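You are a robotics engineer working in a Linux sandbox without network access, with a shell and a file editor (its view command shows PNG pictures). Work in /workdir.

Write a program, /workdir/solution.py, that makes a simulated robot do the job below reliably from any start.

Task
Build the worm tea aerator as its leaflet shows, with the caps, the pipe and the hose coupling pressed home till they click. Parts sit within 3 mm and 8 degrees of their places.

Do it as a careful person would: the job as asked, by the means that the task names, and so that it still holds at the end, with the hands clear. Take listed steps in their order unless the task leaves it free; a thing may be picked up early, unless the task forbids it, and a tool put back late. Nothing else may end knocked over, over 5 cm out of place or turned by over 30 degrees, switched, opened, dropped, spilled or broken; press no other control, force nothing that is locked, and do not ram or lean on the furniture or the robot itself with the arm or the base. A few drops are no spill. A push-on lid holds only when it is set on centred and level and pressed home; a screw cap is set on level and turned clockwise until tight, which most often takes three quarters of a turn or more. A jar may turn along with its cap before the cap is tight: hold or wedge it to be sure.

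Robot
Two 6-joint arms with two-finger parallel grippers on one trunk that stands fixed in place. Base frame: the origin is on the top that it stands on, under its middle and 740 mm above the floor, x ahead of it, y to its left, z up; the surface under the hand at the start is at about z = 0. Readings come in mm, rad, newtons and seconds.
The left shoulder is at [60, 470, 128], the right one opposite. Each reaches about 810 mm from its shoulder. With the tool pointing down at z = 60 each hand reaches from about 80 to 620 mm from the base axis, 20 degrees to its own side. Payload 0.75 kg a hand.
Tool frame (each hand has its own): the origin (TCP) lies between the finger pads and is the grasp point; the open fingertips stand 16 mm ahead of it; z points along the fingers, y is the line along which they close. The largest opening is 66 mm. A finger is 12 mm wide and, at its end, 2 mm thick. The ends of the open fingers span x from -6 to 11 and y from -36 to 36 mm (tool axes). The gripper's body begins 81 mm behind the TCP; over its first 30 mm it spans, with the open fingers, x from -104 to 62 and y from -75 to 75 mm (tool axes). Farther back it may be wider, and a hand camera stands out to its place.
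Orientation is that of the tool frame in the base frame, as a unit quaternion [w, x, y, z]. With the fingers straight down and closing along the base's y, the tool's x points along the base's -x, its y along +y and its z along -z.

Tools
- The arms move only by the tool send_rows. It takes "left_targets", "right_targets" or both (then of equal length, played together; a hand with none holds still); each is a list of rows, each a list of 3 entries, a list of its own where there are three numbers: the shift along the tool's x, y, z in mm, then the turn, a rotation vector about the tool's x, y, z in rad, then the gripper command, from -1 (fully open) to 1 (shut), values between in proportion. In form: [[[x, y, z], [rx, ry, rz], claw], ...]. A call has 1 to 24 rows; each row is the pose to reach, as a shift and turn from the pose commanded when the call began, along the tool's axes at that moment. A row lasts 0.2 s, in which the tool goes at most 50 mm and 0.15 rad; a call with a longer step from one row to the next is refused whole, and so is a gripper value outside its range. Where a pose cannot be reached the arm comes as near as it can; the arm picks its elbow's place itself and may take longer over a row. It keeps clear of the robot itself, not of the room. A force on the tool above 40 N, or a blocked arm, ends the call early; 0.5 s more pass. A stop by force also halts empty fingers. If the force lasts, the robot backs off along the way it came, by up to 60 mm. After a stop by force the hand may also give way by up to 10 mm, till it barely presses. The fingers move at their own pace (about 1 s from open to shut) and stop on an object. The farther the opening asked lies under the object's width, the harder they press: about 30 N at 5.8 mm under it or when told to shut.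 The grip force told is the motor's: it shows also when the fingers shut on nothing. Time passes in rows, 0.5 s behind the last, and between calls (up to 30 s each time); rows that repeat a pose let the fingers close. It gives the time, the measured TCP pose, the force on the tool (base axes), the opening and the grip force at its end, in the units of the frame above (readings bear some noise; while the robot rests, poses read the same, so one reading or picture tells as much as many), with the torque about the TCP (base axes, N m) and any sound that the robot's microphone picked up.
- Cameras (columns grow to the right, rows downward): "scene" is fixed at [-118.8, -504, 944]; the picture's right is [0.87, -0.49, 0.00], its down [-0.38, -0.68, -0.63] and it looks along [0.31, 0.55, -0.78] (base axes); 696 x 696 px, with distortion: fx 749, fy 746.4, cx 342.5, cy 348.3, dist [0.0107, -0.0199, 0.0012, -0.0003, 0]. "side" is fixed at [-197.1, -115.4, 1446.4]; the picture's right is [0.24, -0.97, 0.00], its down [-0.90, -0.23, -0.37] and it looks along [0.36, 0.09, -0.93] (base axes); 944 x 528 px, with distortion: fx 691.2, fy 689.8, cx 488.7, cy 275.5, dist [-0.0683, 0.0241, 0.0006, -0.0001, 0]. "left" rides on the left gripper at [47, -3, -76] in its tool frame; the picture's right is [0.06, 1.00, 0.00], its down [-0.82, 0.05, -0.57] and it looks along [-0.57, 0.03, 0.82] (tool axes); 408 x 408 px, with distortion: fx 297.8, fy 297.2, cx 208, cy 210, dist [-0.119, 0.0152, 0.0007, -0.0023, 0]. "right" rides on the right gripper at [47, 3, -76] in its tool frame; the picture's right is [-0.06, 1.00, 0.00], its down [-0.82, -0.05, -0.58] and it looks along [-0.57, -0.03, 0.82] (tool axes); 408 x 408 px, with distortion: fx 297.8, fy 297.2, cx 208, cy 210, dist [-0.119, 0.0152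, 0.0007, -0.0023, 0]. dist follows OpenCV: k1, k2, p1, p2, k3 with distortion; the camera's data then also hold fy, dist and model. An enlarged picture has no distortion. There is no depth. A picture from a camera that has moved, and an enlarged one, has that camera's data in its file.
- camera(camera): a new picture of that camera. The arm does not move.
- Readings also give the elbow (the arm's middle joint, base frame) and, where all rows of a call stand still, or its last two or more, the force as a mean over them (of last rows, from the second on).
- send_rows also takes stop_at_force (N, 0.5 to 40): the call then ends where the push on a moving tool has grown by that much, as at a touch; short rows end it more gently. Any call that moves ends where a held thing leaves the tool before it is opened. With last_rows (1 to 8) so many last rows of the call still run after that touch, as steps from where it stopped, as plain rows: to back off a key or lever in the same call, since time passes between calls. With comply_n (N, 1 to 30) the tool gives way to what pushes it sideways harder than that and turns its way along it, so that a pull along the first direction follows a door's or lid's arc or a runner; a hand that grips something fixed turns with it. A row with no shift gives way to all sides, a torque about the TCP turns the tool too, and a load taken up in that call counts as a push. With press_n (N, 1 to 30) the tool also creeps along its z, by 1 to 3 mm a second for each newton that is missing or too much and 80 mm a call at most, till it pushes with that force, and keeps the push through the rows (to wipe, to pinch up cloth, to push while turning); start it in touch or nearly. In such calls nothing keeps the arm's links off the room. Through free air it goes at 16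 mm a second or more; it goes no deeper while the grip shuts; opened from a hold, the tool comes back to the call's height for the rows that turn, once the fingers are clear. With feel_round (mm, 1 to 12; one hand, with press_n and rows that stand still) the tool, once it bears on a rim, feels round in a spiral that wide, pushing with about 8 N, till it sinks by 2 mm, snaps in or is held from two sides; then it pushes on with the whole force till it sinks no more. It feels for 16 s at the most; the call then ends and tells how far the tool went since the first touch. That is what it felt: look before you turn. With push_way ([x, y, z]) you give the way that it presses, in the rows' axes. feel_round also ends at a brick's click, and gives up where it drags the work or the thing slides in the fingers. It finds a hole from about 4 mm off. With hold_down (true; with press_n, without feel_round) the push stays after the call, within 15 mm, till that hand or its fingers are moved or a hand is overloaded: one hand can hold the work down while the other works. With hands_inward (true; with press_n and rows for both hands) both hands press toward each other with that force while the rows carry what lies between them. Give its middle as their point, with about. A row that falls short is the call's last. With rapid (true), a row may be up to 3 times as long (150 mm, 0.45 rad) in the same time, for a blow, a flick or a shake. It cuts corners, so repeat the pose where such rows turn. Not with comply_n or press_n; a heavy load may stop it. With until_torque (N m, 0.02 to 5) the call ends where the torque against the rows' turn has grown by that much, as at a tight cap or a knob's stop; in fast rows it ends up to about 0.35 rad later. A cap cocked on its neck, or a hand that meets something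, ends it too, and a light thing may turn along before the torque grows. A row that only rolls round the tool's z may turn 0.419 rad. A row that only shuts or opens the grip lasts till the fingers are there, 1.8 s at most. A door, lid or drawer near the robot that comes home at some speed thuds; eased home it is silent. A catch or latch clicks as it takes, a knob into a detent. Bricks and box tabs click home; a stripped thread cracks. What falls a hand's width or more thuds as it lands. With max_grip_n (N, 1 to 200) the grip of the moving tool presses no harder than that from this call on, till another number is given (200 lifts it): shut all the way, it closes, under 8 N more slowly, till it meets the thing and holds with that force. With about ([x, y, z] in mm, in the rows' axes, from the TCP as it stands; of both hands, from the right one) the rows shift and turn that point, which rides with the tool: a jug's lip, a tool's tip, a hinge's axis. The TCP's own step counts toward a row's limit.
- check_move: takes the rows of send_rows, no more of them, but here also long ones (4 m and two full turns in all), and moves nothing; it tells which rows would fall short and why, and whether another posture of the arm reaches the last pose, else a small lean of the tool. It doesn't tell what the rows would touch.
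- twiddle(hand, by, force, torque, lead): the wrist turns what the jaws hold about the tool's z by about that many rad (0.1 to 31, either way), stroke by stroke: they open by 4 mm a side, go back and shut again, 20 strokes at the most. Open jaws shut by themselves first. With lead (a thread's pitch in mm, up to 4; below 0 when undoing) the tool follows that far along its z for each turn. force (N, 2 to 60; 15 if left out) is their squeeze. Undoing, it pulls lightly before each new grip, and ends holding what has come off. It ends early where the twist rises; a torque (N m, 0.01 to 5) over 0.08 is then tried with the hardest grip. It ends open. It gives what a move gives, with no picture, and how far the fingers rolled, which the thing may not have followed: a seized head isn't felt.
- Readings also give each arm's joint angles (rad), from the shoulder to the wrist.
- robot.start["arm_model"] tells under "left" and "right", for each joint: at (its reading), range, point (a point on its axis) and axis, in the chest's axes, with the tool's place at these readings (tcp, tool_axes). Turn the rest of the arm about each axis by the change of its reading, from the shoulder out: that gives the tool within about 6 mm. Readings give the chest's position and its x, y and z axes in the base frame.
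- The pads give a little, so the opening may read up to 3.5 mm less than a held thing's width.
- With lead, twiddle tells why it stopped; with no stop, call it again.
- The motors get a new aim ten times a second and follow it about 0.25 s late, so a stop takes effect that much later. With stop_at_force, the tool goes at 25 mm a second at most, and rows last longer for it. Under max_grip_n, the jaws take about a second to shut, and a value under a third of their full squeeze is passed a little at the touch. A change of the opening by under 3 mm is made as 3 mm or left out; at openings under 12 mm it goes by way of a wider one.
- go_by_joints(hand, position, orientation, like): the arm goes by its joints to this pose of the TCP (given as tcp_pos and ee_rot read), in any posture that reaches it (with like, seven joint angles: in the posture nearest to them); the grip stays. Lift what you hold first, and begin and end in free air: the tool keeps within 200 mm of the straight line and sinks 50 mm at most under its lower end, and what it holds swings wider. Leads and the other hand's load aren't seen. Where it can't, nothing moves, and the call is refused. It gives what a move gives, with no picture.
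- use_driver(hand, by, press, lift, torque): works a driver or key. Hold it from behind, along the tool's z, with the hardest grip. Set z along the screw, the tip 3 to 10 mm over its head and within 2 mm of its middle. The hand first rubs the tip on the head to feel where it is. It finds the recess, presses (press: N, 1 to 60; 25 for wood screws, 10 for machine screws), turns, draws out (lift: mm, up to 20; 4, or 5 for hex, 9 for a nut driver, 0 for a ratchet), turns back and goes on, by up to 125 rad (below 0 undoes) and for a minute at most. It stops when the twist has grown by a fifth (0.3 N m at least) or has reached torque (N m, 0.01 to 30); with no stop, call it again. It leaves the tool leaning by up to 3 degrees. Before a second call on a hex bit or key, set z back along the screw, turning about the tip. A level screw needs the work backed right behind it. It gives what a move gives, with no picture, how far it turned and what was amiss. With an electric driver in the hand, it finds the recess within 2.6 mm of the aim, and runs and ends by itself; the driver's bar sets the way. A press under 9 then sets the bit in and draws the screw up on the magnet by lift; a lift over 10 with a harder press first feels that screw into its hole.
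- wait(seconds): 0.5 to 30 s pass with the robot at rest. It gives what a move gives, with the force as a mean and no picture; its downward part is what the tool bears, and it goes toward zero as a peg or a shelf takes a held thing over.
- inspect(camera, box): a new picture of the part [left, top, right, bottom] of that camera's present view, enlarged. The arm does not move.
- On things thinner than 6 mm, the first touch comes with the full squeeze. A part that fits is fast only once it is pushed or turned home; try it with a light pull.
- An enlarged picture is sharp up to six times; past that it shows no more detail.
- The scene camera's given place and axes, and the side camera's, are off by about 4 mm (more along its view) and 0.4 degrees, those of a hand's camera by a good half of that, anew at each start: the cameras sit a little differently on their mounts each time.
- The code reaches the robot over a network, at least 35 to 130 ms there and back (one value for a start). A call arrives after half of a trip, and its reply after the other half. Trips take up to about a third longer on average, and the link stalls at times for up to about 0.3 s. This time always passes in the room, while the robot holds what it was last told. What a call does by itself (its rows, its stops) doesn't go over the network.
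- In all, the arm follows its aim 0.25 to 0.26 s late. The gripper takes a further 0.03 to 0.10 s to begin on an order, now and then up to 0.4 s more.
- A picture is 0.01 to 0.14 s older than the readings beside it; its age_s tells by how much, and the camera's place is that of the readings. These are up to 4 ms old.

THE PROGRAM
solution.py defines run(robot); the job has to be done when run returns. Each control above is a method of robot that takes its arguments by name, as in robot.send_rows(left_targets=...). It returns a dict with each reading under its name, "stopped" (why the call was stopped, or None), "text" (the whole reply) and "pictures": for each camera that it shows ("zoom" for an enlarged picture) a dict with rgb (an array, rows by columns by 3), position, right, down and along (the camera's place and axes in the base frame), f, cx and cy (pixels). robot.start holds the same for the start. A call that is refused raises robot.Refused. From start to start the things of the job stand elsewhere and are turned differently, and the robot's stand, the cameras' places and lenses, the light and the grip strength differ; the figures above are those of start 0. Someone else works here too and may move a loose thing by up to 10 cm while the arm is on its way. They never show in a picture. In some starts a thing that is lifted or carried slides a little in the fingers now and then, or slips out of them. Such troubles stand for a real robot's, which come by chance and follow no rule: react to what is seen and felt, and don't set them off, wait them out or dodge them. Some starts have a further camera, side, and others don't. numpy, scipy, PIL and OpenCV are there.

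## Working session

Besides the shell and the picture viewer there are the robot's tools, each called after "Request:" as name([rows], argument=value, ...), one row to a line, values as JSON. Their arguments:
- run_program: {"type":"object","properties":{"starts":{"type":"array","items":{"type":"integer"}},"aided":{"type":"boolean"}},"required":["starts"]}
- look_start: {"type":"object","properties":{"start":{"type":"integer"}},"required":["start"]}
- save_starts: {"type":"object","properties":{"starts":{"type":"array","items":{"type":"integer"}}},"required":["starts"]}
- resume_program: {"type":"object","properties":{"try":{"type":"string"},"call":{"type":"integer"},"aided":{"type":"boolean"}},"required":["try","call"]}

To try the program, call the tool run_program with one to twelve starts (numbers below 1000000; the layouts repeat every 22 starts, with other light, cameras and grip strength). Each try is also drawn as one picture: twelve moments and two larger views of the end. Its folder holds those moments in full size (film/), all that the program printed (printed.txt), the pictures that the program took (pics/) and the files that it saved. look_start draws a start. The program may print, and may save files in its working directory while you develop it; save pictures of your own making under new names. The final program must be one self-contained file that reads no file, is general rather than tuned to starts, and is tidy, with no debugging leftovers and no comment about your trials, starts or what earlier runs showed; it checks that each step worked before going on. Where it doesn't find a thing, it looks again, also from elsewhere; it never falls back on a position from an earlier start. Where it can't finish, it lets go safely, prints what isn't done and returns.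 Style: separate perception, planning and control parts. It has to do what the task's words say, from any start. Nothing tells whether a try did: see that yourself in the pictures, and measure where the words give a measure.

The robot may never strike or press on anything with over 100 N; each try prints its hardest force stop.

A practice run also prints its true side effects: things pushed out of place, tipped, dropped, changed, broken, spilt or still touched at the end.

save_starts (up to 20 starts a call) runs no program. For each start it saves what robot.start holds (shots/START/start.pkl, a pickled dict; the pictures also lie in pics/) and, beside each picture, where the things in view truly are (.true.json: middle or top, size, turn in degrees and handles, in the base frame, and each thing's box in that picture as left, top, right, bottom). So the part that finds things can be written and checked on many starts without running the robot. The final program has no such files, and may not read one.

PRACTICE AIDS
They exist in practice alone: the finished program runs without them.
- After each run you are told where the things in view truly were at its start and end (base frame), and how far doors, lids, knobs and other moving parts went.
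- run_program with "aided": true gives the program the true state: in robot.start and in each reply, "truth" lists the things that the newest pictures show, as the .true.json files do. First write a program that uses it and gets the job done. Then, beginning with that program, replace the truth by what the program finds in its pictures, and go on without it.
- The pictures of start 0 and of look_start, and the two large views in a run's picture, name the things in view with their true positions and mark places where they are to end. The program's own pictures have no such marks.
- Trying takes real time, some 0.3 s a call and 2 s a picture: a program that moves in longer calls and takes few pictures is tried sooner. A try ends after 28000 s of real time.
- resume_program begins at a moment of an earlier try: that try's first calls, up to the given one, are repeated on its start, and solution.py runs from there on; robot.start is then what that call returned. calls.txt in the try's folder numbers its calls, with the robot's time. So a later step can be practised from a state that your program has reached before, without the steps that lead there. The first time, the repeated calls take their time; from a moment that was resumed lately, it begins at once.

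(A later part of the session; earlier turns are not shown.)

```bash
cd /workdir && cat src/k_scene.py src/l_grasp.py
```

```text
from j_spot import *  # DEV

# ======================================================================================
# Perception: all that is known of the bench
# ======================================================================================

SEARCH_ORDER = (BASKET, STONE, COUPLING, COLLAR, LID, CAP, GASKET)      # tall parts hide low ones
LEAST_MERIT = {BASKET: 0.85}
POT = Shape((0, 0, 'orange', [(0, 0), (28, 0), (38, 60), (0, 60)]))


def footprint(view, shape, frame):
    return cv2.dilate(silhouette(view, shape, frame), np.ones((5, 5), np.uint8)) > 0


def resized(mask, view):
    return cv2.resize(mask.astype(np.uint8), (view.width, view.height), interpolation=cv2.INTER_NEAREST) > 0


class Part:
    def __init__(self, kind, frame, sharpness=0.0):
        self.kind, self.sharpness = kind, sharpness
        self.frame = self.last_seen = frame
        self.sightings = []

    @property
    def frame(self):
        return self._frame

    @frame.setter
    def frame(self, frame):
        axis = frame[:3, 2]
        self._frame = axis_pose(frame[:3, 3], -axis if self.kind.either_way and axis[2] < 0 else axis)

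    @property
    def middle(self):
        return self.frame[:3, 3]

    @property
    def axis(self):
        return self.frame[:3, 2]

    def blocks(self):
        if self.kind is LID:
            return [Block(self.frame @ pose(None, -7.5 * UP), (LID.radius, 2.5)), Block(self.frame, (LID.width / 2, LID.half))]
        return [Block(self.frame, (self.kind.radius, self.kind.half))]


class Scene:
    def __init__(self):
        self.base = None
        self.boards, self.leaflets, self.pots = [], [], []
        self.loose = []
        self.built, self.base_shape = [], BASE

    def add_built(self, seat):
        self.built.append(seat)
        self.base_shape = base_shape(self.built)

    def furnish(self, views):
        self.boards, self.leaflets, self.pots = find_boards(views), find_leaflets(views), find_pots(views)

    def floors(self):
        """What parts can rest on, as obstacles."""
        return ([Block(pose(None, -100 * UP), (2000, 2000, 100)), column(*self.base[:2, 3], DECK_RADIUS, DECK)]
                + [board.slab() for board in self.boards])

    def things(self, without=None):
        """All other obstacles."""
        found = [column(0, 0, 55, 700)] + [column(60, y, r, top) for y in (-470, 470) for r, top in ((108, 22), (72, 165))]
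        found += [leaflet_block(leaflet) for leaflet in self.leaflets] + [column(*pot[:2], 44, 70) for pot in self.pots]
        for shape, frame in self.assembly() + [(board.pegs, board.frame) for board in self.boards]:
            found += columns(shape, frame)
        for part in self.loose:
            if part is not without:
                found += part.blocks()
        return found

    def resting(self, part):
        """The part's pose put right by what it must rest on: level if nearly so, and touching table, board or deck."""
        axis = part.axis
        if abs(axis[2]) > math.cos(6 * DEG):
            axis = UP * np.sign(axis[2])
        elif abs(axis[2]) < math.sin(4 * DEG):
            axis = unit(axis * [1, 1, 0])
        lowest = part.middle[2] - part.kind.depth(axis)
        floors = [DECK] if self.ground(part.middle) == DECK else (
            [BOARD_TOP] * any(board.covers(part.middle, 4) for board in self.boards)
            + [0.0] * (not any(board.covers(part.middle, -part.kind.size) for board in self.boards)))
        rise = min((floor - lowest for floor in floors), key=abs)
        return axis_pose(part.middle + UP * np.clip(rise, -4, 12), axis)

    def ground(self, point):
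        """Height of what lies under a point; halfway on a board's edge."""
        if norm((point - self.base[:3, 3])[:2]) < DECK_RADIUS:
            return DECK
        return sum(BOARD_TOP / 2 * board.covers(point, border) for board in self.boards for border in (-12, 12))

    def on_bench(self, points):
        """Could a loose part lie at these points?"""
        x, y = points[..., 0], points[..., 1]
        free = (x > -60) & (x < 640) & (np.abs(y) < 640) & (np.hypot(x, y) > 62) & (np.hypot(x - 60, np.abs(y) - 470) > 100)
        for leaflet in self.leaflets:
            local = carry(inverse(leaflet), points)
            free &= (local[..., 0] < 12) | (np.abs(local[..., 1]) > 245)
        for pot in self.pots:
            free &= np.hypot(x - pot[0], y - pot[1]) > 42
        return free

    def assembly(self):
        """Shape and pose of the base with what is built on it."""
        return [(self.base_shape, self.base)]

    def neighbours(self, point, without=None):
        """Shapes and poses that may hide a part at the point."""
        shapes = [(part.kind.shape, part.frame) for part in self.loose
                  if part is not without and norm((part.middle - point)[:2]) < 3 * part.kind.size + 30]
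        shapes += [(board.pegs, board.frame) for board in self.boards if board.covers(point, 30)]
        return shapes + [item for item in self.assembly() if norm((item[1][:3, 3] - point)[:2]) < 150]

    def observe(self, view, kinds=SEARCH_ORDER, thorough=False):
        """Bring the loose parts of these kinds up to date with a picture; returns those that it shows."""
        grid = np.stack(np.meshgrid(np.arange(4, view.width, 8), np.arange(4, view.height, 8)), -1)
        spots = view.at_height(grid, 12.0).reshape(*grid.shape[:2], 3)
        near = self.on_bench(spots) & (norm(spots - view.eye, axis=-1) < 1.35 * view.eye[2] + 40)
        middle = spots[len(spots) // 2, spots.shape[1] // 2]
        hidden = view.covered > 0.5
        for shape, frame in self.assembly() + [(POT, pose(None, pot)) for pot in self.pots]:
            hidden |= footprint(view, shape, frame)
        seen = []
        for kind in SEARCH_ORDER:
            small = coarse(view, kind, view.scale(middle))
            if kind in kinds:
                for pixel in seeds(small, kind, resized(near, small) & ~resized(hidden, small), small.scale(middle)):
                    part = self.spot(view, small, kind, pixel, resized(hidden, small), seen, thorough)
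                    if part:
                        seen.append(part)
                        hidden |= footprint(view, kind.shape, part.last_seen)
            for part in [part for part in self.loose if part.kind is kind and part not in seen]:
                if self.is_gone(small, part, resized(hidden, small)):
                    self.loose.remove(part)
                else:
                    hidden |= footprint(view, kind.shape, part.frame)
        return seen

    def spot(self, view, small, kind, pixel, hidden, seen, thorough):
        """The part, known or new, at a pixel of the coarse view; or None."""
        if hidden[pixel[1], pixel[0]]:
            return None
        point = small.at_height(pixel, 5 + kind.half)[0]
        same = [part for part in self.loose if part.kind is kind and part not in seen]
        known = min(same, key=lambda part: norm(part.middle - point), default=None)
        if known and norm((known.middle - point)[:2]) > kind.size + 6:
            known = None
        patch = Patch(small, kind, pixel, (2 if kind is COUPLING else 1.6) * kind.size * small.scale(point), hidden)
        fit = identify(view, patch, self.ground(point), self.neighbours(point, known), known and known.frame, thorough)
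        if not fit:
            return None
        whole = silhouette(small, kind.shape, fit.frame)
        shown = (whole & ~hidden).sum() / max(whole.sum(), 1) * view.shows(kind.corners(fit.frame)).mean()
        mark(view, kind.name, fit.frame, fit.score, fit.overlap, fit.merit, shown)  # DEV
        if fit.merit < LEAST_MERIT.get(kind, 0.9) or shown < 0.6 or not self.on_bench(fit.frame[:3, 3]):
            return None
        sharpness = view.scale(point) ** 0.5 * shown ** 2 * fit.merit ** 2
        part = known or Part(kind, fit.frame)
        if sharpness > 0.8 * part.sharpness or norm(part.middle - fit.frame[:3, 3]) > 12:
            part.frame, part.sharpness = fit.frame, sharpness
        part.last_seen = fit.frame
        part.sightings.append(Sighting(view, fit))
        if not known:
            self.loose.append(part)
        return part

    def is_gone(self, view, part, hidden):
        """Does the picture show the part's place bare?"""
        whole = silhouette(view, part.kind.shape, part.frame) > 0
        shown = whole & ~hidden
        if not view.shows(part.middle, 12) or shown.sum() <= 0.6 * whole.sum():
            return False
        return colour_layer(view, part.kind)[shown].mean() < 0.15

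    def follow(self, view, part, slack=4.0):
        """Is the part still where it was, to `slack` mm? Its pose is then taken from this picture."""
        fit = refine(view, part.kind, part.frame, self.neighbours(part.middle, part), slack, tilt=0.08)
        mark(view, part.kind.name, fit.frame, fit.score, fit.count)  # DEV
        if fit.score < 0.5 or fit.count < 25:
            return False
        part.frame, part.sharpness = fit.frame, view.scale(part.middle) ** 0.5 * 1.5
        return True

    def refit_base(self, view, slack=5.0):
        """The base's pose as this picture has it, or None if it is not near where it was."""
        first = float(np.clip(slack * view.scale(self.base[:3, 3] + UP * 70), 5, 20))
        fit = Fit([view], self.base_shape, self.base, (first, first, 0.7 * first, 0.45 * first, 3, 2, 2),
                  (self.base, firmness([8, 8, 1.5], [0.006, 0.006, 0.08])))
        mark(view, 'base', fit.frame, fit.score, fit.count, len(self.built))  # DEV
        if fit.score < 0.5 or fit.count < 50:
            return None
        self.base = levelled(fit.frame)
        return fit.frame

    def calibrate(self, arms, base_sightings):
        """Correct the arms' readings by the base and by the parts, which stand on known heights."""
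        parts = [part for part in self.loose if part.sightings]
        marks = [(self.base, [30, 30, 0.1, 0.001, 0.001, 0.3], base_sightings)]
        for part in parts:
            ground = self.ground(part.middle)
            if abs(part.axis[2]) > math.cos(8 * DEG) and ground in (0, BOARD_TOP):
                marks.append((pose(None, [*part.middle[:2], ground + part.kind.half]), [30, 30, 0.3, 0, 0, 0], part.sightings))
            else:
                marks.append((pose(None, part.middle), [30, 30, 8, 0, 0, 0], part.sightings))
        base, *frames = calibrate(arms, marks)
        self.base = levelled(base)
        for part, frame in zip(parts, frames):
            part.frame = axis_pose(frame[:3, 3], part.axis)
from k_scene import *  # DEV

# ======================================================================================
# Planning: how to hold a part, take it and put it on
# ======================================================================================

PAD_MIDDLE = 2.0
FINGERTIPS = np.array([[6.5, 0, 15.7], [-2.0, 0, 15.7]])
LEANS = np.array([0, 10, 20, 30, 38, 45, 52, 59, -12, -24, -36]) * DEG
TURNING_LEANS = np.array([-140, -130, -120, -90, -60, -45, 45, 60, 90, 120, 130, 140]) * DEG
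HEADINGS = np.arange(-180, 180, 15) * DEG
STAND_OFF, LIFT, HOVER = 42.0, 38.0, 22.0


def grip(kind, lean, depth, rise=0.0):
    """Tool pose in the part's frame: leaning against its axis, with the axis `depth` ahead of the TCP."""
    axes, pad = tool_axes(0, lean), np.array([PAD_MIDDLE, 0, depth])
    tips = ((FINGERTIPS - pad) @ axes.T)[:, 2]
    height = np.clip(kind.grip_best, kind.grip_low + 1.5 - min(tips.min(), 0), kind.half - 1.5 - max(tips.max(), 0))
    return pose(axes, UP * (height + rise * np.sign(math.cos(lean))) - axes @ pad)


def padded_hand(gap):
    """The hand's balls, with some room to spare around its body."""
    balls = hand_balls(gap)
    balls[:, 3] += np.clip(-balls[:, 2] / 25, 0, 3)
    return balls


def strain(arm, q):
    """How awkward a posture is: twisted, near a joint's end, near full stretch or near a singular place."""
    limits, wrist = arm.kinematics.limits, arm.kinematics.chain(q)[1][3] - arm.kinematics.shoulder
    spare = np.minimum(q - limits[:, 0], limits[:, 1] - q).min()
    return (0.35 * q[3] ** 2 + 0.08 * q[5] ** 2 + 2 * ramp(spare, 0.25, 0.06) + 1.5 * ramp(q[4], 0.6, 0.25)
            + 1.5 * ramp(norm(wrist), 570, 598) + 2 * ramp(norm(wrist[:2]), 130, 50))


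def cheapest(options, rest):
    """The best of (cost, option) once `rest` has added its share; it returns (extra cost, result) or None."""
    best = None
    for cost, option in sorted(options, key=lambda item: item[0]):
        if best and cost >= best.cost:
            break
        found = rest(option)
        if found and (not best or cost + found[0] < best.cost):
            best = found[1]
            best.cost = cost + found[0]
    return best


class Plan:
    """A tool pose to reach, with what goes with it."""

    def __init__(self, arm, tool, **details):
        self.arm, self.tool, self.cost = arm, tool, 0.0
        self.__dict__.update(details)


class Planner:
    """Chooses grasps and ways of putting down that the arm can reach without touching anything else."""

    def __init__(self, scene, arms):
        self.scene, self.arms = scene, arms

    def things(self, arm, without=None):
        """Obstacles for an arm: those of the scene and the other arm."""
        found = self.scene.things(without)
        for other in self.arms:
            if other is not arm:
                balls = np.c_[link_balls(other.kinematics, other.q), LINK_RADII]
                found += [Block(pose(None, ball[:3]), (ball[3], ball[3])) for ball in balls]
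                found.append(Block(other.tool @ pose(None, (-20, 0, -92)), (88, 78, 108)))
        return found

    def way(self, arm, tool, held=None):
        """Postures that lead to a tool pose, with a part in the hand or none."""
        goal = None if tool is None else arm.kinematics.posture(tool, margin=0.03, spare=3.0, bent=0.15)
        found = None if goal is None else route(arm, goal, self.load(arm, held), self.scene.floors() + self.things(arm))
        if found is None:
            raise Trouble('no clear way')
        return found

    def viewpoint(self, arm, point, distance=185.0, spare=25.0, held=None, avoid=()):
        """A clear tool pose with a slanting view of the point, from another side than the poses to `avoid`."""
        blocks, options = self.things(arm), []
        balls = self.load(arm, held)
        for extra, swerve, lean in itertools.product((0, 45, 100), np.arange(-180, 180, 30) * DEG, (-10, 5, 20, 35)):
            tool = viewing_pose(arm, point, distance + extra, bearing(arm, point) + swerve, lean * DEG, 0.4 if held else 0.18)
            q = arm.kinematics.posture(tool)
            if q is not None:
                again = sum(3 * ramp(norm(difference(tool, other)[3:]), 1.0, 0.3) for other in avoid)
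                options.append((strain(arm, q) + extra / 70 + ((lean - 8) / 25) ** 2 + again, (tool, q)))

        def rest_of(option):
            tool, q = option
            if room_along(arm, [q], balls, blocks + self.scene.floors())[0] < 16:
                return None
            eye = carry(tool, arm.mount[:3, 3])
            sight = point + unit(eye - point) * np.arange(spare + 12, norm(eye - point), 8)[:, None]
            return 2 * ramp(clearance(sight[None], np.zeros(len(sight)), blocks)[0], 12, 0), Plan(arm, tool)
        plan = cheapest(options, rest_of)
        return plan and plan.tool

    @staticmethod
    def load(arm, held):
        """The balls that ride on the tool."""
        if not held:
            return hand_balls(arm.gap)
        return np.r_[hand_balls(arm.gap), np.c_[carry(held.frame, held.kind.balls[:, :3]), held.kind.balls[:, 3]]]

    @staticmethod
    def postures(arm, tools):
        """Postures for tool poses, as far as each is in reach and near the one before."""
        found = []
        for tool in tools:
            q = arm.kinematics.posture(tool)
            if q is None or found and np.abs(q - found[-1]).max() > 0.8:
                break
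            found.append(q)
        return found

    def taking(self, arm, part, use, leans=LEANS, near=None):
        """The best grasp of a part. `use(grip)` plans what is done with it next; `near` is a posture to stay close to."""
        kind, rest = part.kind, self.scene.resting(part)
        floors, things = self.scene.floors(), self.things(arm, part)
        own = Part(kind, rest).blocks()
        toward = -UP if abs(rest[2, 2]) < 0.999 else level(bearing(arm, part.middle))
        options, uses = [], {}
        for side in (1, -1) if kind.either_way else (1,):
            for lean, heading in itertools.product(leans, HEADINGS):
                frame = framed(rest[:3, 3], side * rest[:3, 2], toward) @ pose(turn(UP * heading))
                tool = frame @ grip(kind, lean, 6.0)
                q = arm.kinematics.posture(tool) if tool[2, 2] < -0.5 and abs(tool[2, 1]) < 0.5 else None
                if q is not None:
                    cost = strain(arm, q) + 4 * tool[2, 1] ** 2 + (0 if near is None else min(sweep(arm, q, near) / 200, 0.7))
                    options.append((cost, (frame, lean)))

        def rest_of(option):
            frame, lean = option
            for extra, depth, rise, spare in GRIP_VARIANTS:
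                if depth < 6 and kind.grip_high - kind.grip_low < 30:
                    continue
                hold = grip(kind, lean, depth, rise)
                if (lean, depth) not in uses:
                    uses[lean, depth] = use(hold)
                if not uses[lean, depth]:
                    continue
                tool, opening = frame @ hold, min(kind.width + spare, WIDE_OPEN)
                back = unit(0.25 * UP - tool[:3, 2])
                way = self.postures(arm, [shifted(tool, back * d) for d in np.linspace(0, STAND_OFF, 5)])
                lifted = self.postures(arm, [tool, shifted(tool, lift_of(kind, frame))])
                if len(way) < 5 or len(lifted) < 2:
                    return None
                hand = padded_hand(opening)
                if room_along(arm, way[:1], hand, floors)[0] < 0.7 or room_along(arm, way, hand, own).min() < 0.5:
                    continue
                room = room_along(arm, way + lifted[1:], hand, things).min()
                if room > 1.5:
                    plan = Plan(arm, tool, part=part, grip=hold, rest=rest, opening=opening, back=back, lean=lean)
                    return extra + 1.5 * ramp(room, 8, 1.5) + uses[lean, depth].cost, plan
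            return None
        return cheapest(options, rest_of)

    def putting(self, arm, kind, hold, target, travel=0.0, presses=False, without=None, near=None):
        """The best way to bring a part, held with the tool at `hold` in its frame, down onto a target pose.

        It slides `travel` mm from the first touch; where the hand cannot follow so far, it is let go `drop` mm early."""
        floors, things = self.scene.floors(), self.things(arm, without)
        heights = np.linspace(travel + HOVER, 0, int((travel + HOVER) / 7) + 2)
        most = 0.0 if presses else max(travel - 22, 0.0)
        hand = padded_hand(min(kind.width + RELEASE, WIDE_OPEN))
        options = []
        for heading in HEADINGS + bearing(arm, target[:3, 3]):
            tool = pose(turn(UP * heading) @ target[:3, :3], target[:3, 3]) @ hold
            q = arm.kinematics.posture(shifted(tool, UP * heights[0])) if tool[2, 2] < -0.48 else None
            if q is not None:
                give = np.abs(arm.yielding(q, carry(inverse(hold), kind.mouth), -UP * (30 if presses else 10)))
                cost = strain(arm, q) + 8 * (give[3] + give[5]) + (0 if near is None else min(sweep(arm, q, near) / 100, 1.5))
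                options.append((cost, tool))

        def rest_of(tool):
            way = self.postures(arm, [shifted(tool, UP * h) for h in heights])
            room = room_along(arm, way, hand, things)
            free = (room > 1.0) & (room_along(arm, way, hand, floors) > 0.7)
            count = int(np.argmin(np.r_[free, False]))
            if not count or heights[count - 1] > most:
                return None
            while count > 1 and room[count - 1] < 3 and heights[count - 2] <= most and heights[count - 1] > 0:
                count -= 1
            drop = heights[count - 1]
            return drop / 25 + ramp(room[:count].min(), 4, 1), Plan(arm, tool, drop=drop)
        return cheapest(options, rest_of)

    def seating(self, arm, seat, hold, without=None, near=None):
        """The best way onto a seat; grips that hide the part's mouth or tip it out of the picture cost more."""
        plan = self.putting(arm, seat.kind, hold, shifted(np.eye(4), carry(self.scene.base, seat.frame[:3, 3])),
                            seat.travel, seat.clicks, without, near)
        if plan:
            lean = math.atan2(-hold[2, 0], -hold[2, 2])
            plan.cost += 0.7 * ((lean - seat.kind.lean) / (30 * DEG)) ** 2
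        return plan

    def direct(self, parts, seat, near=None, arms=None):
        """The best grasp from which one of the parts can go straight onto the seat."""
        plans = [self.taking(arm, part, lambda hold: self.seating(arm, seat, hold, part), near=near)
                 for part in parts for arm in arms or self.arms if norm((part.middle - arm.kinematics.shoulder)[:2]) < 760]
        return min(filter(None, plans), key=lambda plan: plan.cost, default=None)


RELEASE = 9.0
GRIP_VARIANTS = ((0, 3, 0, 13), (0.1, 9, 0, 13), (0.5, 9, 1.5, 13), (0.9, 9, 0, 8), (1.3, 9, 3, 13), (1.5, 9, 1.5, 8))


def lift_of(kind, frame):
    """The first move after the grip: the pipe is drawn out of its holder, all else goes straight up."""
    standing = kind is PIPE and abs(frame[2, 2]) > 0.9
    return frame[:3, 2] * np.sign(frame[2, 2]) * (LIFT + 20) if standing else UP * LIFT
```

```bash
cd /workdir && cat src/m_hand.py src/n_job.py src/devtrace.py lg.py plan1.py
```

```text
from l_grasp import *  # DEV

# ======================================================================================
# Control: taking parts and putting them on, guided by the hand's camera
# ======================================================================================


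class Held:
    """A part in the fingers; `frame` is its pose in the tool frame."""

    def __init__(self, kind, frame):
        self.kind = kind
        self.place(frame)

    def place(self, frame):
        axis = unit(frame[:3, 2])
        self.frame = framed(frame[:3, 3], axis, np.cross(EY, axis))

    @property
    def mouth(self):
        return carry(self.frame, self.kind.mouth)

    def refit(self, view):
        """Measure how the part sits in the fingers, and hide it in the picture. Returns whether it is there."""
        axes, expected = view.tool[:3, :3], view.tool @ self.frame

        def tried(guess, slack):
            belief = (guess, firmness([slack, 0.5, slack], [0.02, 0.04 * slack, 0.02], axes))
            return Fit([view], self.kind.shape, guess, (5 * slack, 3.5 * slack, 6, 4, 2.5, 2), belief)
        fit = tried(expected, 2.0)
        mark(view, 'held ' + self.kind.name, fit.frame, fit.score, fit.count)  # DEV
        note('   held', fit.score, fit.count, difference(inverse(view.tool) @ fit.frame, self.frame) * [1, 1, 1, 57, 57, 57])  # DEV
        if fit.score < 0.6:
            for pitch, shift in itertools.product((-0.5, -0.25, 0, 0.25, 0.5), (0, -6)):
                other = tried(nudged(expected, np.r_[UP * shift, axes[:, 1] * pitch]), 4.0)
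                fit = other if other.score > fit.score + 0.08 else fit
        if fit.score > 0.35:
            self.place(inverse(view.tool) @ fit.frame)
        view.covered = np.maximum(view.covered, footprint(view, self.kind.shape, view.tool @ self.frame))
        return fit.score > 0.35


class Hands:
    """The skills of both arms."""

    def __init__(self, arms, scene, planner):
        self.arms, self.scene, self.planner = arms, scene, planner
        self.held = None

    def travel(self, arm, tool):
        way = self.planner.way(arm, tool, self.held)
        arm.lag_trim *= 0.5
        arm.follow(way, pause=1)

    def examine(self, arm, part):
        """A close look at a part and what is around it."""
        self.travel(arm, self.planner.viewpoint(arm, part.middle, spare=part.kind.size))
        view = arm.look()
        for board in self.scene.boards:
            if board.covers(part.middle, 40):
                board.refit(view)
        seen = self.scene.observe(view)
        if part not in seen and not (part in self.scene.loose and self.scene.follow(view, part)):
            if part in self.scene.loose:
                self.scene.loose.remove(part)
            raise Trouble(f'the {part.kind.name} is not where it was')

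    def take(self, plan, replan):
        """Grasp a part and lift it; `replan(posture)` plans the grasp anew for the part's latest pose."""
        arm, part = plan.arm, plan.part
        for attempt in range(3):
            if attempt:
                plan = replan(arm.q)
                if not plan:
                    raise Trouble(f'no grasp for the {part.kind.name}')
            arm.claw = claw_for(plan.opening)
            self.travel(arm, shifted(plan.tool, plan.back * STAND_OFF))
            if not self.scene.follow(arm.look(), part):
                raise Trouble(f'the {part.kind.name} has moved')
            shift = part.middle - plan.rest[:3, 3]
            tilt = angle_between(self.scene.resting(part)[:3, 2], plan.rest[:3, 2])
            note('   near look', shift, tilt / DEG)  # DEV
            if norm(shift) < 4 and tilt < 7 * DEG:
                break
        tool, pad = shifted(plan.tool, shift), np.array([PAD_MIDDLE, 0, 9.0])
        arm.settle(shifted(tool, plan.back * 14), pad, 1.2)
        arm.line(tool, pace=6.0, free=False)
        miss = carry(arm.tool, pad) - carry(tool, pad)
        if norm(miss) > 1.0:
            arm.line(shifted(tool, -np.clip(miss, -1.5, 1.5) * 0.7), pace=6.0, free=False)
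        note('   grasp miss', miss, carry(arm.tool, pad) - carry(tool, pad))  # DEV
        in_hand = inverse(arm.tool) @ tool @ inverse(plan.grip)
        arm.set_gap(part.kind.width - part.kind.squeeze)
        note('   gap', arm.gap, 'squeeze', arm.squeeze)  # DEV
        if abs(arm.gap - part.kind.width + 1) > 3.2 or arm.squeeze < 3:
            arm.set_gap(plan.opening)
            arm.line(shifted(tool, plan.back * STAND_OFF), free=False)
            raise Trouble(f'the fingers did not close on the {part.kind.name}')
        in_hand[1, 3] = 0.0
        self.held = Held(part.kind, in_hand)
        self.scene.loose.remove(part)
        arm.line(shifted(tool, lift_of(part.kind, plan.rest)), pace=9.0, free=False)

    def sight_seat(self, arm, seat):
        """Look at the held part and the base in one picture: the tool pose that would have the part home."""
        view = arm.look()
        if not self.held.refit(view):
            raise Slip(f'the {seat.kind.name} does not show in the fingers')
        base = self.scene.refit_base(view)
        if base is None:
            raise Trouble('the base is not where it was')
        home = base @ seat.frame
        rotation = swing(arm.tool[:3, :3] @ self.held.frame[:3, 2], home[:3, 2]) @ arm.tool[:3, :3]
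        return pose(rotation, home[:3, 3] - rotation @ self.held.frame[:3, 3])

    def thread(self, arm, seat):
        """Bring the held part over its seat and start it on; returns the tool pose for home and the plan."""
        held = self.held
        plan = self.planner.seating(arm, seat, inverse(held.frame))
        if not plan:
            raise Trouble(f'no way to put the {seat.kind.name} on')
        self.travel(arm, shifted(plan.tool, UP * (seat.travel + HOVER)))
        for attempt in range(4):
            for look in range(4):
                home = self.sight_seat(arm, seat)
                above = carry(arm.tool, held.mouth) - carry(home, held.mouth) - UP * seat.travel
                note('   over seat', above)  # DEV
                if look and norm(above[:2]) < 2.5:
                    break
                arm.settle(shifted(home, UP * (seat.travel + 8)), held.mouth, 1.0, pace=7.0)
            arm.settle(shifted(home, UP * (seat.travel + 2.5)), held.mouth, 0.45, pace=4.0)
            note('   settled', carry(arm.tool, held.mouth) - carry(home, held.mouth) - UP * seat.travel)  # DEV
            arm.line(shifted(home, UP * (seat.travel - 9)), pace=3.0, free=False)
            sunk = carry(arm.tool, held.mouth) - carry(home, held.mouth) - UP * seat.travel
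            note('   sunk', sunk, 'force', arm.force)  # DEV
            if sunk[2] < -4.5:
                return home, plan
            arm.line(shifted(home, UP * (seat.travel + 12)), pace=6.0, free=False)
        raise Trouble(f'the {seat.kind.name} does not go on')

    def press(self, arm, home):
        """Push the held part home with a growing force until it clicks."""
        arm.heard = ''
        arm.line(home, pace=4.0, free=False)
        q = arm.kinematics.posture(home, margin=0.0, spare=0.5, bent=0.05)
        last = 0
        for most in (6, 12, 18, 24, 30):
            if 'click' in arm.heard:
                break
            arm.push(q, self.held.mouth, [-UP * force for force in np.linspace(last, most, 4)[1:]])
            note('   press', most, carry(arm.tool, self.held.mouth) - carry(home, self.held.mouth), difference(arm.tool, home)[3:] / DEG, 'force', arm.force)  # DEV
            last = most
        arm.push(q, self.held.mouth, [-UP * force for force in np.linspace(last, 0, 4)])
        return 'click' in arm.heard

    def put_on(self, arm, seat):
        """Slide or press the held part onto its seat, let go and draw back. Returns whether it clicked."""
        home, plan = self.thread(arm, seat)
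        clicked = False
        if seat.clicks:
            clicked = self.press(arm, home)
        else:
            arm.line(shifted(home, UP * (plan.drop + 0.7)), pace=9.0, free=False)
        note('   down', plan.drop, carry(arm.tool, self.held.mouth) - carry(home, self.held.mouth), 'force', arm.force)  # DEV
        self.held = None
        arm.set_gap(seat.kind.width + RELEASE)
        arm.line(shifted(home, UP * (seat.travel + HOVER)), free=False)
        return clicked

    def height_over(self, arm, seat):
        """Look at a seat: how far its part stands above it, or None if it is not on."""
        middle = carry(self.scene.base, seat.frame[:3, 3])
        self.travel(arm, self.planner.viewpoint(arm, middle + UP * 15, 210.0, spare=60.0))
        view = arm.look()
        base = self.scene.refit_base(view)
        if base is None:
            raise Trouble('the base is not where it was')
        home = base @ seat.frame
        fit = Fit([view], seat.kind.shape, home, (8, 6, 4, 2.5, 2), (home, firmness([0.7, 0.7, 4], 0.03)),
                  [(self.scene.base_shape, base)])
        mark(view, seat.kind.name, fit.frame, fit.score, fit.count)  # DEV
        note('   check', fit.score, fit.count, difference(fit.frame, home) * [1, 1, 1, 57, 57, 57])  # DEV
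        return fit.frame[2, 3] - home[2, 3] if fit.score > 0.5 else None
from m_hand import *  # DEV

# ======================================================================================
# The job
# ======================================================================================

SURVEY = ((450, -70), (450, -45), (330, -72), (330, -35), (330, 0), (170, -65), (170, 0))      # reach, degrees inward
BASE_VIEWS = ((300, 0, 0, 0.2), (270, 0.7, 5, 0.15), (270, -0.7, 5, 0.15), (230, 0, 25, 0.15), (240, 0, -5, 0.1),
              (330, 0, 20, 0.15))                                                   # distance, swerve, lean, off axis


def polar(arm, reach, degrees, height, lean):
    """A tool pose given by its reach and bearing from the arm's shoulder, mirrored for the right arm."""
    heading = degrees * DEG * np.sign(arm.kinematics.shoulder[1])
    return pose(tool_axes(heading, lean * DEG), arm.kinematics.shoulder * [1, 1, 0] + reach * level(heading) + UP * height)


def parked(arm):
    return polar(arm, 220, 0, 270, -10)


class Job:
    def __init__(self, robot):
        self.arms = [Arm(robot, side) for side in ('left', 'right')]
        self.scene = Scene()
        self.planner = Planner(self.scene, self.arms)
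        self.hands = Hands(self.arms, self.scene, self.planner)

    # ---- getting to know the bench

    @staticmethod
    def glide(arm, tool):
        """Go to a pose high above everything, before the bench is known. Returns whether it is in reach."""
        q = arm.kinematics.posture(tool)
        if q is not None:
            arm.follow([q], pace=45, free=False)
        return q is not None

    def sight_base(self, arm):
        """Find the base and look at it from several sides. Returns the sightings and the first picture."""
        self.glide(arm, polar(arm, 430, -60, 265, -5))
        first = arm.look()
        measure_mount(arm, [first])
        fit = search_base(first)
        if fit is None:
            raise Trouble('the base is not in sight')
        sightings, middle = [Sighting(first, fit, whole=True)], fit.frame[:3, 3] + UP * 50
        corners = carry(fit.frame, [1.2 * post + UP * z for post in POSTS for z in (20, POST_TOP)])
        self.scene.base = levelled(fit.frame)
        for distance, swerve, lean, off_axis in BASE_VIEWS:
            tool = viewing_pose(arm, middle, distance, bearing(arm, middle) + swerve, lean * DEG, off_axis)
            lowest = 230 if abs(tool[1, 3] - middle[1]) > 170 else 190
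            if self.glide(arm, shifted(tool, UP * max(lowest - tool[2, 3], 0))):
                view = arm.look(corners)
                found = fit_base(view, fit.frame, reach=60)
                if found:
                    sightings.append(Sighting(view, found, whole=True))
        self.glide(arm, polar(arm, 430, -60, 265, -5))
        return sightings, first

    def survey(self):
        scene, sightings, views = self.scene, [], []
        for arm in self.arms:
            if arm.tool[2, 3] < 270:
                arm.follow([arm.kinematics.raised(arm.q, 280 - arm.tool[2, 3])], pace=45, free=False)
        for arm in self.arms:
            self.glide(arm, parked(arm))
        for arm in self.arms:
            found, first = self.sight_base(arm)
            sightings += found
            views.append(first)
            for reach, degrees in SURVEY:
                if self.glide(arm, polar(arm, reach, degrees, 260, -15 if reach < 400 else -8)):
                    views.append(arm.look())
            self.glide(arm, parked(arm))
        scene.base = levelled(calibrate(self.arms, [(scene.base, [30, 30, 0.1, 0.001, 0.001, 0.3], sightings)])[0])
        scene.furnish([view.arm.place_view(view) for view in views])
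        for kinds in (SEARCH_ORDER[:1], SEARCH_ORDER[1:]):
            for view in views:
                scene.observe(view, kinds)
        scene.calibrate(self.arms, sightings)
        scene.furnish([view.arm.place_view(view) for view in views])
        note('survey', [(p.kind.name, tuple(p.middle.round()), round(angle_between(p.axis, UP) / DEG)) for p in scene.loose])  # DEV

    # ---- building

    def make_room(self, arm):
        for other in self.arms:
            if other is not arm and norm(other.tool[:3, 3] - parked(other)[:3, 3]) > 30:
                self.hands.travel(other, parked(other))

    def fit_part(self, seat):
        """One try at filling a seat."""
        scene, planner, hands, kind = self.scene, self.planner, self.hands, seat.kind
        plan = planner.direct([part for part in scene.loose if part.kind is kind], seat)
        if not plan:
            raise Trouble(f'no {kind.name} can be taken')
        arm, part = plan.arm, plan.part
        note('take', kind.name, part.middle, arm.side, 'lean', plan.lean / DEG, 'cost', plan.cost)  # DEV
        self.make_room(arm)
        hands.examine(arm, part)

        def replan(near):
            return planner.direct([part], seat, near, [arm])
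        plan = replan(arm.q)
        if not plan:
            raise Trouble(f'the {kind.name} cannot be taken')
        hands.take(plan, replan)
        clicked = hands.put_on(arm, seat)
        scene.add_built(seat)
        height = hands.height_over(arm, seat)
        note('done', kind.name, clicked, height)  # DEV

    def build(self):
        for seats in STEPS[:3]:
            far = self.arms[0].kinematics.shoulder
            for seat in sorted(seats, key=lambda seat: -norm(carry(self.scene.base, seat.frame[:3, 3]) - far)):
                try:
                    self.fit_part(seat)
                except Trouble as trouble:
                    note('TROUBLE', trouble)  # DEV
                    print('trouble', trouble)
                    if self.hands.held:
                        return


def run(robot):
    job = Job(robot)
    try:
        job.survey()
        job.build()
    finally:
        dump(arms={a.side: (a.errors, a.mount_error, a.told_mount) for a in job.arms})  # DEV
import pickle,time,numpy as np
np.set_printoptions(precision=2,suppress=True,linewidth=170)
LOG=dict(views=[],moves=[],calls=[],notes=[]); NOW=[0.0]; T0=time.time()
KNOWN=('left_','right_','time_s','chest','left joints','right joints')
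def note(*a):
    s=' '.join(('%.2f'%x if isinstance(x,(float,np.floating)) else str(x)) for x in a)
    open('trace.txt','a').write('%6.1f c%d v%d %s\n'%(NOW[0],len(LOG['calls'])+len(LOG['views']),len(LOG['views'])-1,s))
def trace(arm,name,reply):
    NOW[0]=reply.get('time_s',0)
    LOG['calls'].append(dict(side=arm.side,t=NOW[0],read_q=arm.read_q,force=arm.force,gap=arm.gap,squeeze=arm.squeeze))
    extra=[l for l in reply['text'].split('\n') if not l.startswith(KNOWN)]
    if extra: note('   [%s %s] %s'%(arm.side,name,' | '.join(extra)))
def trace_move(arm,start,last,going,free):
    LOG['moves'].append(dict(side=arm.side,t=NOW[0],start=start,goal=last,q=arm.q,going=going,free=free,trim=arm.lag_trim.copy(),lags=arm.lags(last)))
def trace_view(view,reply):
    pic={k:v for k,v in list(reply['pictures'].values())[0].items() if k!='rgb'}
    view.index=len(LOG['views'])
    LOG['views'].append(dict(side=view.arm.side,pic=pic,bench=view.bench_colour,read_q=view.read_q,gap=view.gap,frame=view.frame,tool=view.tool,truth=reply.get('truth'),marks=[],t=NOW[0]))
def mark(view,name,frame,*rest):
    if hasattr(view,'index') and LOG['views']: LOG['views'][view.index]['marks'].append((name,frame,*rest))
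def dump(**k):
    pickle.dump(dict(LOG,**k),open('log.pkl','wb'))
"""lg.py run v1 v2 ... : overlays of logged fits"""
from meas import *
import n_job as J
from n_job import *
KN={st[0].kind.name:st[0].kind for st in STEPS}
class Run:
    def __init__(s,name):
        s.dir=glob.glob('/workdir/runs/'+name)[0]; s.L=pickle.load(open(s.dir+'/log.pkl','rb'))
        s.files=[f for f in sorted(glob.glob(s.dir+'/pics/*.png'),key=lambda f:int(os.path.basename(f).split('_')[0])) if not os.path.basename(f).startswith('000_')]
    def view(s,i):
        e=s.L['views'][i]; v=View(dict(e['pic'],rgb=np.array(Image.open(s.files[i]).convert('RGB'))),e['bench'])
        v.frame,v.tool,v.gap,v.marks,v.truth,v.read_q,v.side=e['frame'],e['tool'],e['gap'],e['marks'],e['truth'],e['read_q'],e['side']
        cover_fingers(v,v.tool,v.gap); return v
    def shape(s,m):
        if m[0]=='base':
            b=s.L.get('built'); return base_shape([STEPS[i][j] for i,j in b[:m[4]]]) if b else BASE
        return KN[m[0].replace('held ','')].shape
    def overlay(s,i,up=1):
        v=s.view(i); im=cv2.resize(v.rgb,None,fx=up,fy=up,interpolation=cv2.INTER_CUBIC)
        for m in v.marks: draw(v,s.shape(m),m[1],im,up)
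        return im,'%d '%i+' '.join('%s %.2f'%(m[0][:4],m[2]) for m in v.marks)[:50]
if __name__=='__main__':
    R=None; out=[]
    for a in sys.argv[1:]:
        if 'start' in a: R=Run(a)
        elif a[0]=='r': out.append((R.view(int(a[1:])).rgb,a))
        else: out.append(R.overlay(int(a)))
    mont([o[0] for o in out],'tmp/m.png',min(len(out),4),408 if len(out)<5 else 360,[o[1] for o in out])
from det import *
from l_grasp import *
def scene(s):
    f='tmp/scene%d.pkl'%s
    if not os.path.exists(f):
        sc,V,arms,t=build(s)
        sg=[(v,fit_base(v,sc.base,20)) for v in V if v.tag in('base','find')]
        sc.calibrate(list(arms.values()),[Sighting(v,f,True) for v,f in sg if f])
        for v in V: arms[v.side].place_view(v)
        S=[v for v in V if v.tag in('survey','find')]
        pickle.dump(dict(base=sc.base,boards=[(b.frame,b.pegs is LARGE_PEGS) for b in find_boards(S)],leaf=find_leaflets(S),pots=find_pots(S),loose=[(p.kind.name,p.frame) for p in sc.loose],arms={k:(a.errors,a.mount_error,a.told_mount) for k,a in arms.items()}),open(f,'wb'))
    D=pickle.load(open(f,'rb')); sc=Scene(); K={st[0].kind.name:st[0].kind for st in STEPS}
    sc.base,sc.leaflets,sc.pots=D['base'],D['leaf'],D['pots']; sc.boards=[Board(f,LARGE_PEGS if l else SMALL_PEGS) for f,l in D['boards']]
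    sc.loose=[Part(K[n],f) for n,f in D['loose'] if abs(f[1,3])<590]
    sc.loose+=[Part(PIPE,pose(None,carry(b.frame,HOLDER)+UP*91.5)) for b in sc.boards if b.pegs is LARGE_PEGS]
    class R: start=start(s)
    arms=[Arm(R,k) for k in('left','right')]
    for a in arms:
        a.errors,a.mount_error,a.told_mount=D['arms'][a.side]
        a.read_q=a.kinematics.posture(pose(tool_axes(0,-10*DEG),a.kinematics.shoulder*[1,1,0]+[220,0,270]))
    return sc,arms
if __name__=='__main__':
  for s in map(int,sys.argv[1:]):
    sc,arms=scene(s); P=Planner(sc,arms); t=time.time(); out=[]
    for seats in STEPS:
        kind=seats[0].kind; o=[]
        for seat in sorted(seats,key=lambda st:-norm(carry(sc.base,st.frame[:3,3])-arms[0].kinematics.shoulder)):
            parts=[p for p in sc.loose if p.kind is kind]
            pl=P.direct(parts,seat)
            if pl is None: o.append('NONE(%s)'%','.join('%d'%(angle_between(p.axis,UP)/DEG) for p in parts)); parts and sc.loose.remove(max(parts,key=lambda p:angle_between(p.axis,UP)))
            else:
                sc.loose.remove(pl.part); pu=P.seating(pl.arm,seat,pl.grip)
                o.append('%s l%d c%.1f d%d'%(pl.arm.side[0],round(pl.lean/DEG),pl.cost,pu.drop))
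            sc.add_built(seat)
        out.append(kind.name[:4]+': '+', '.join(o))
    print(s,'%.0fs'%(time.time()-t),' | '.join(out))
```

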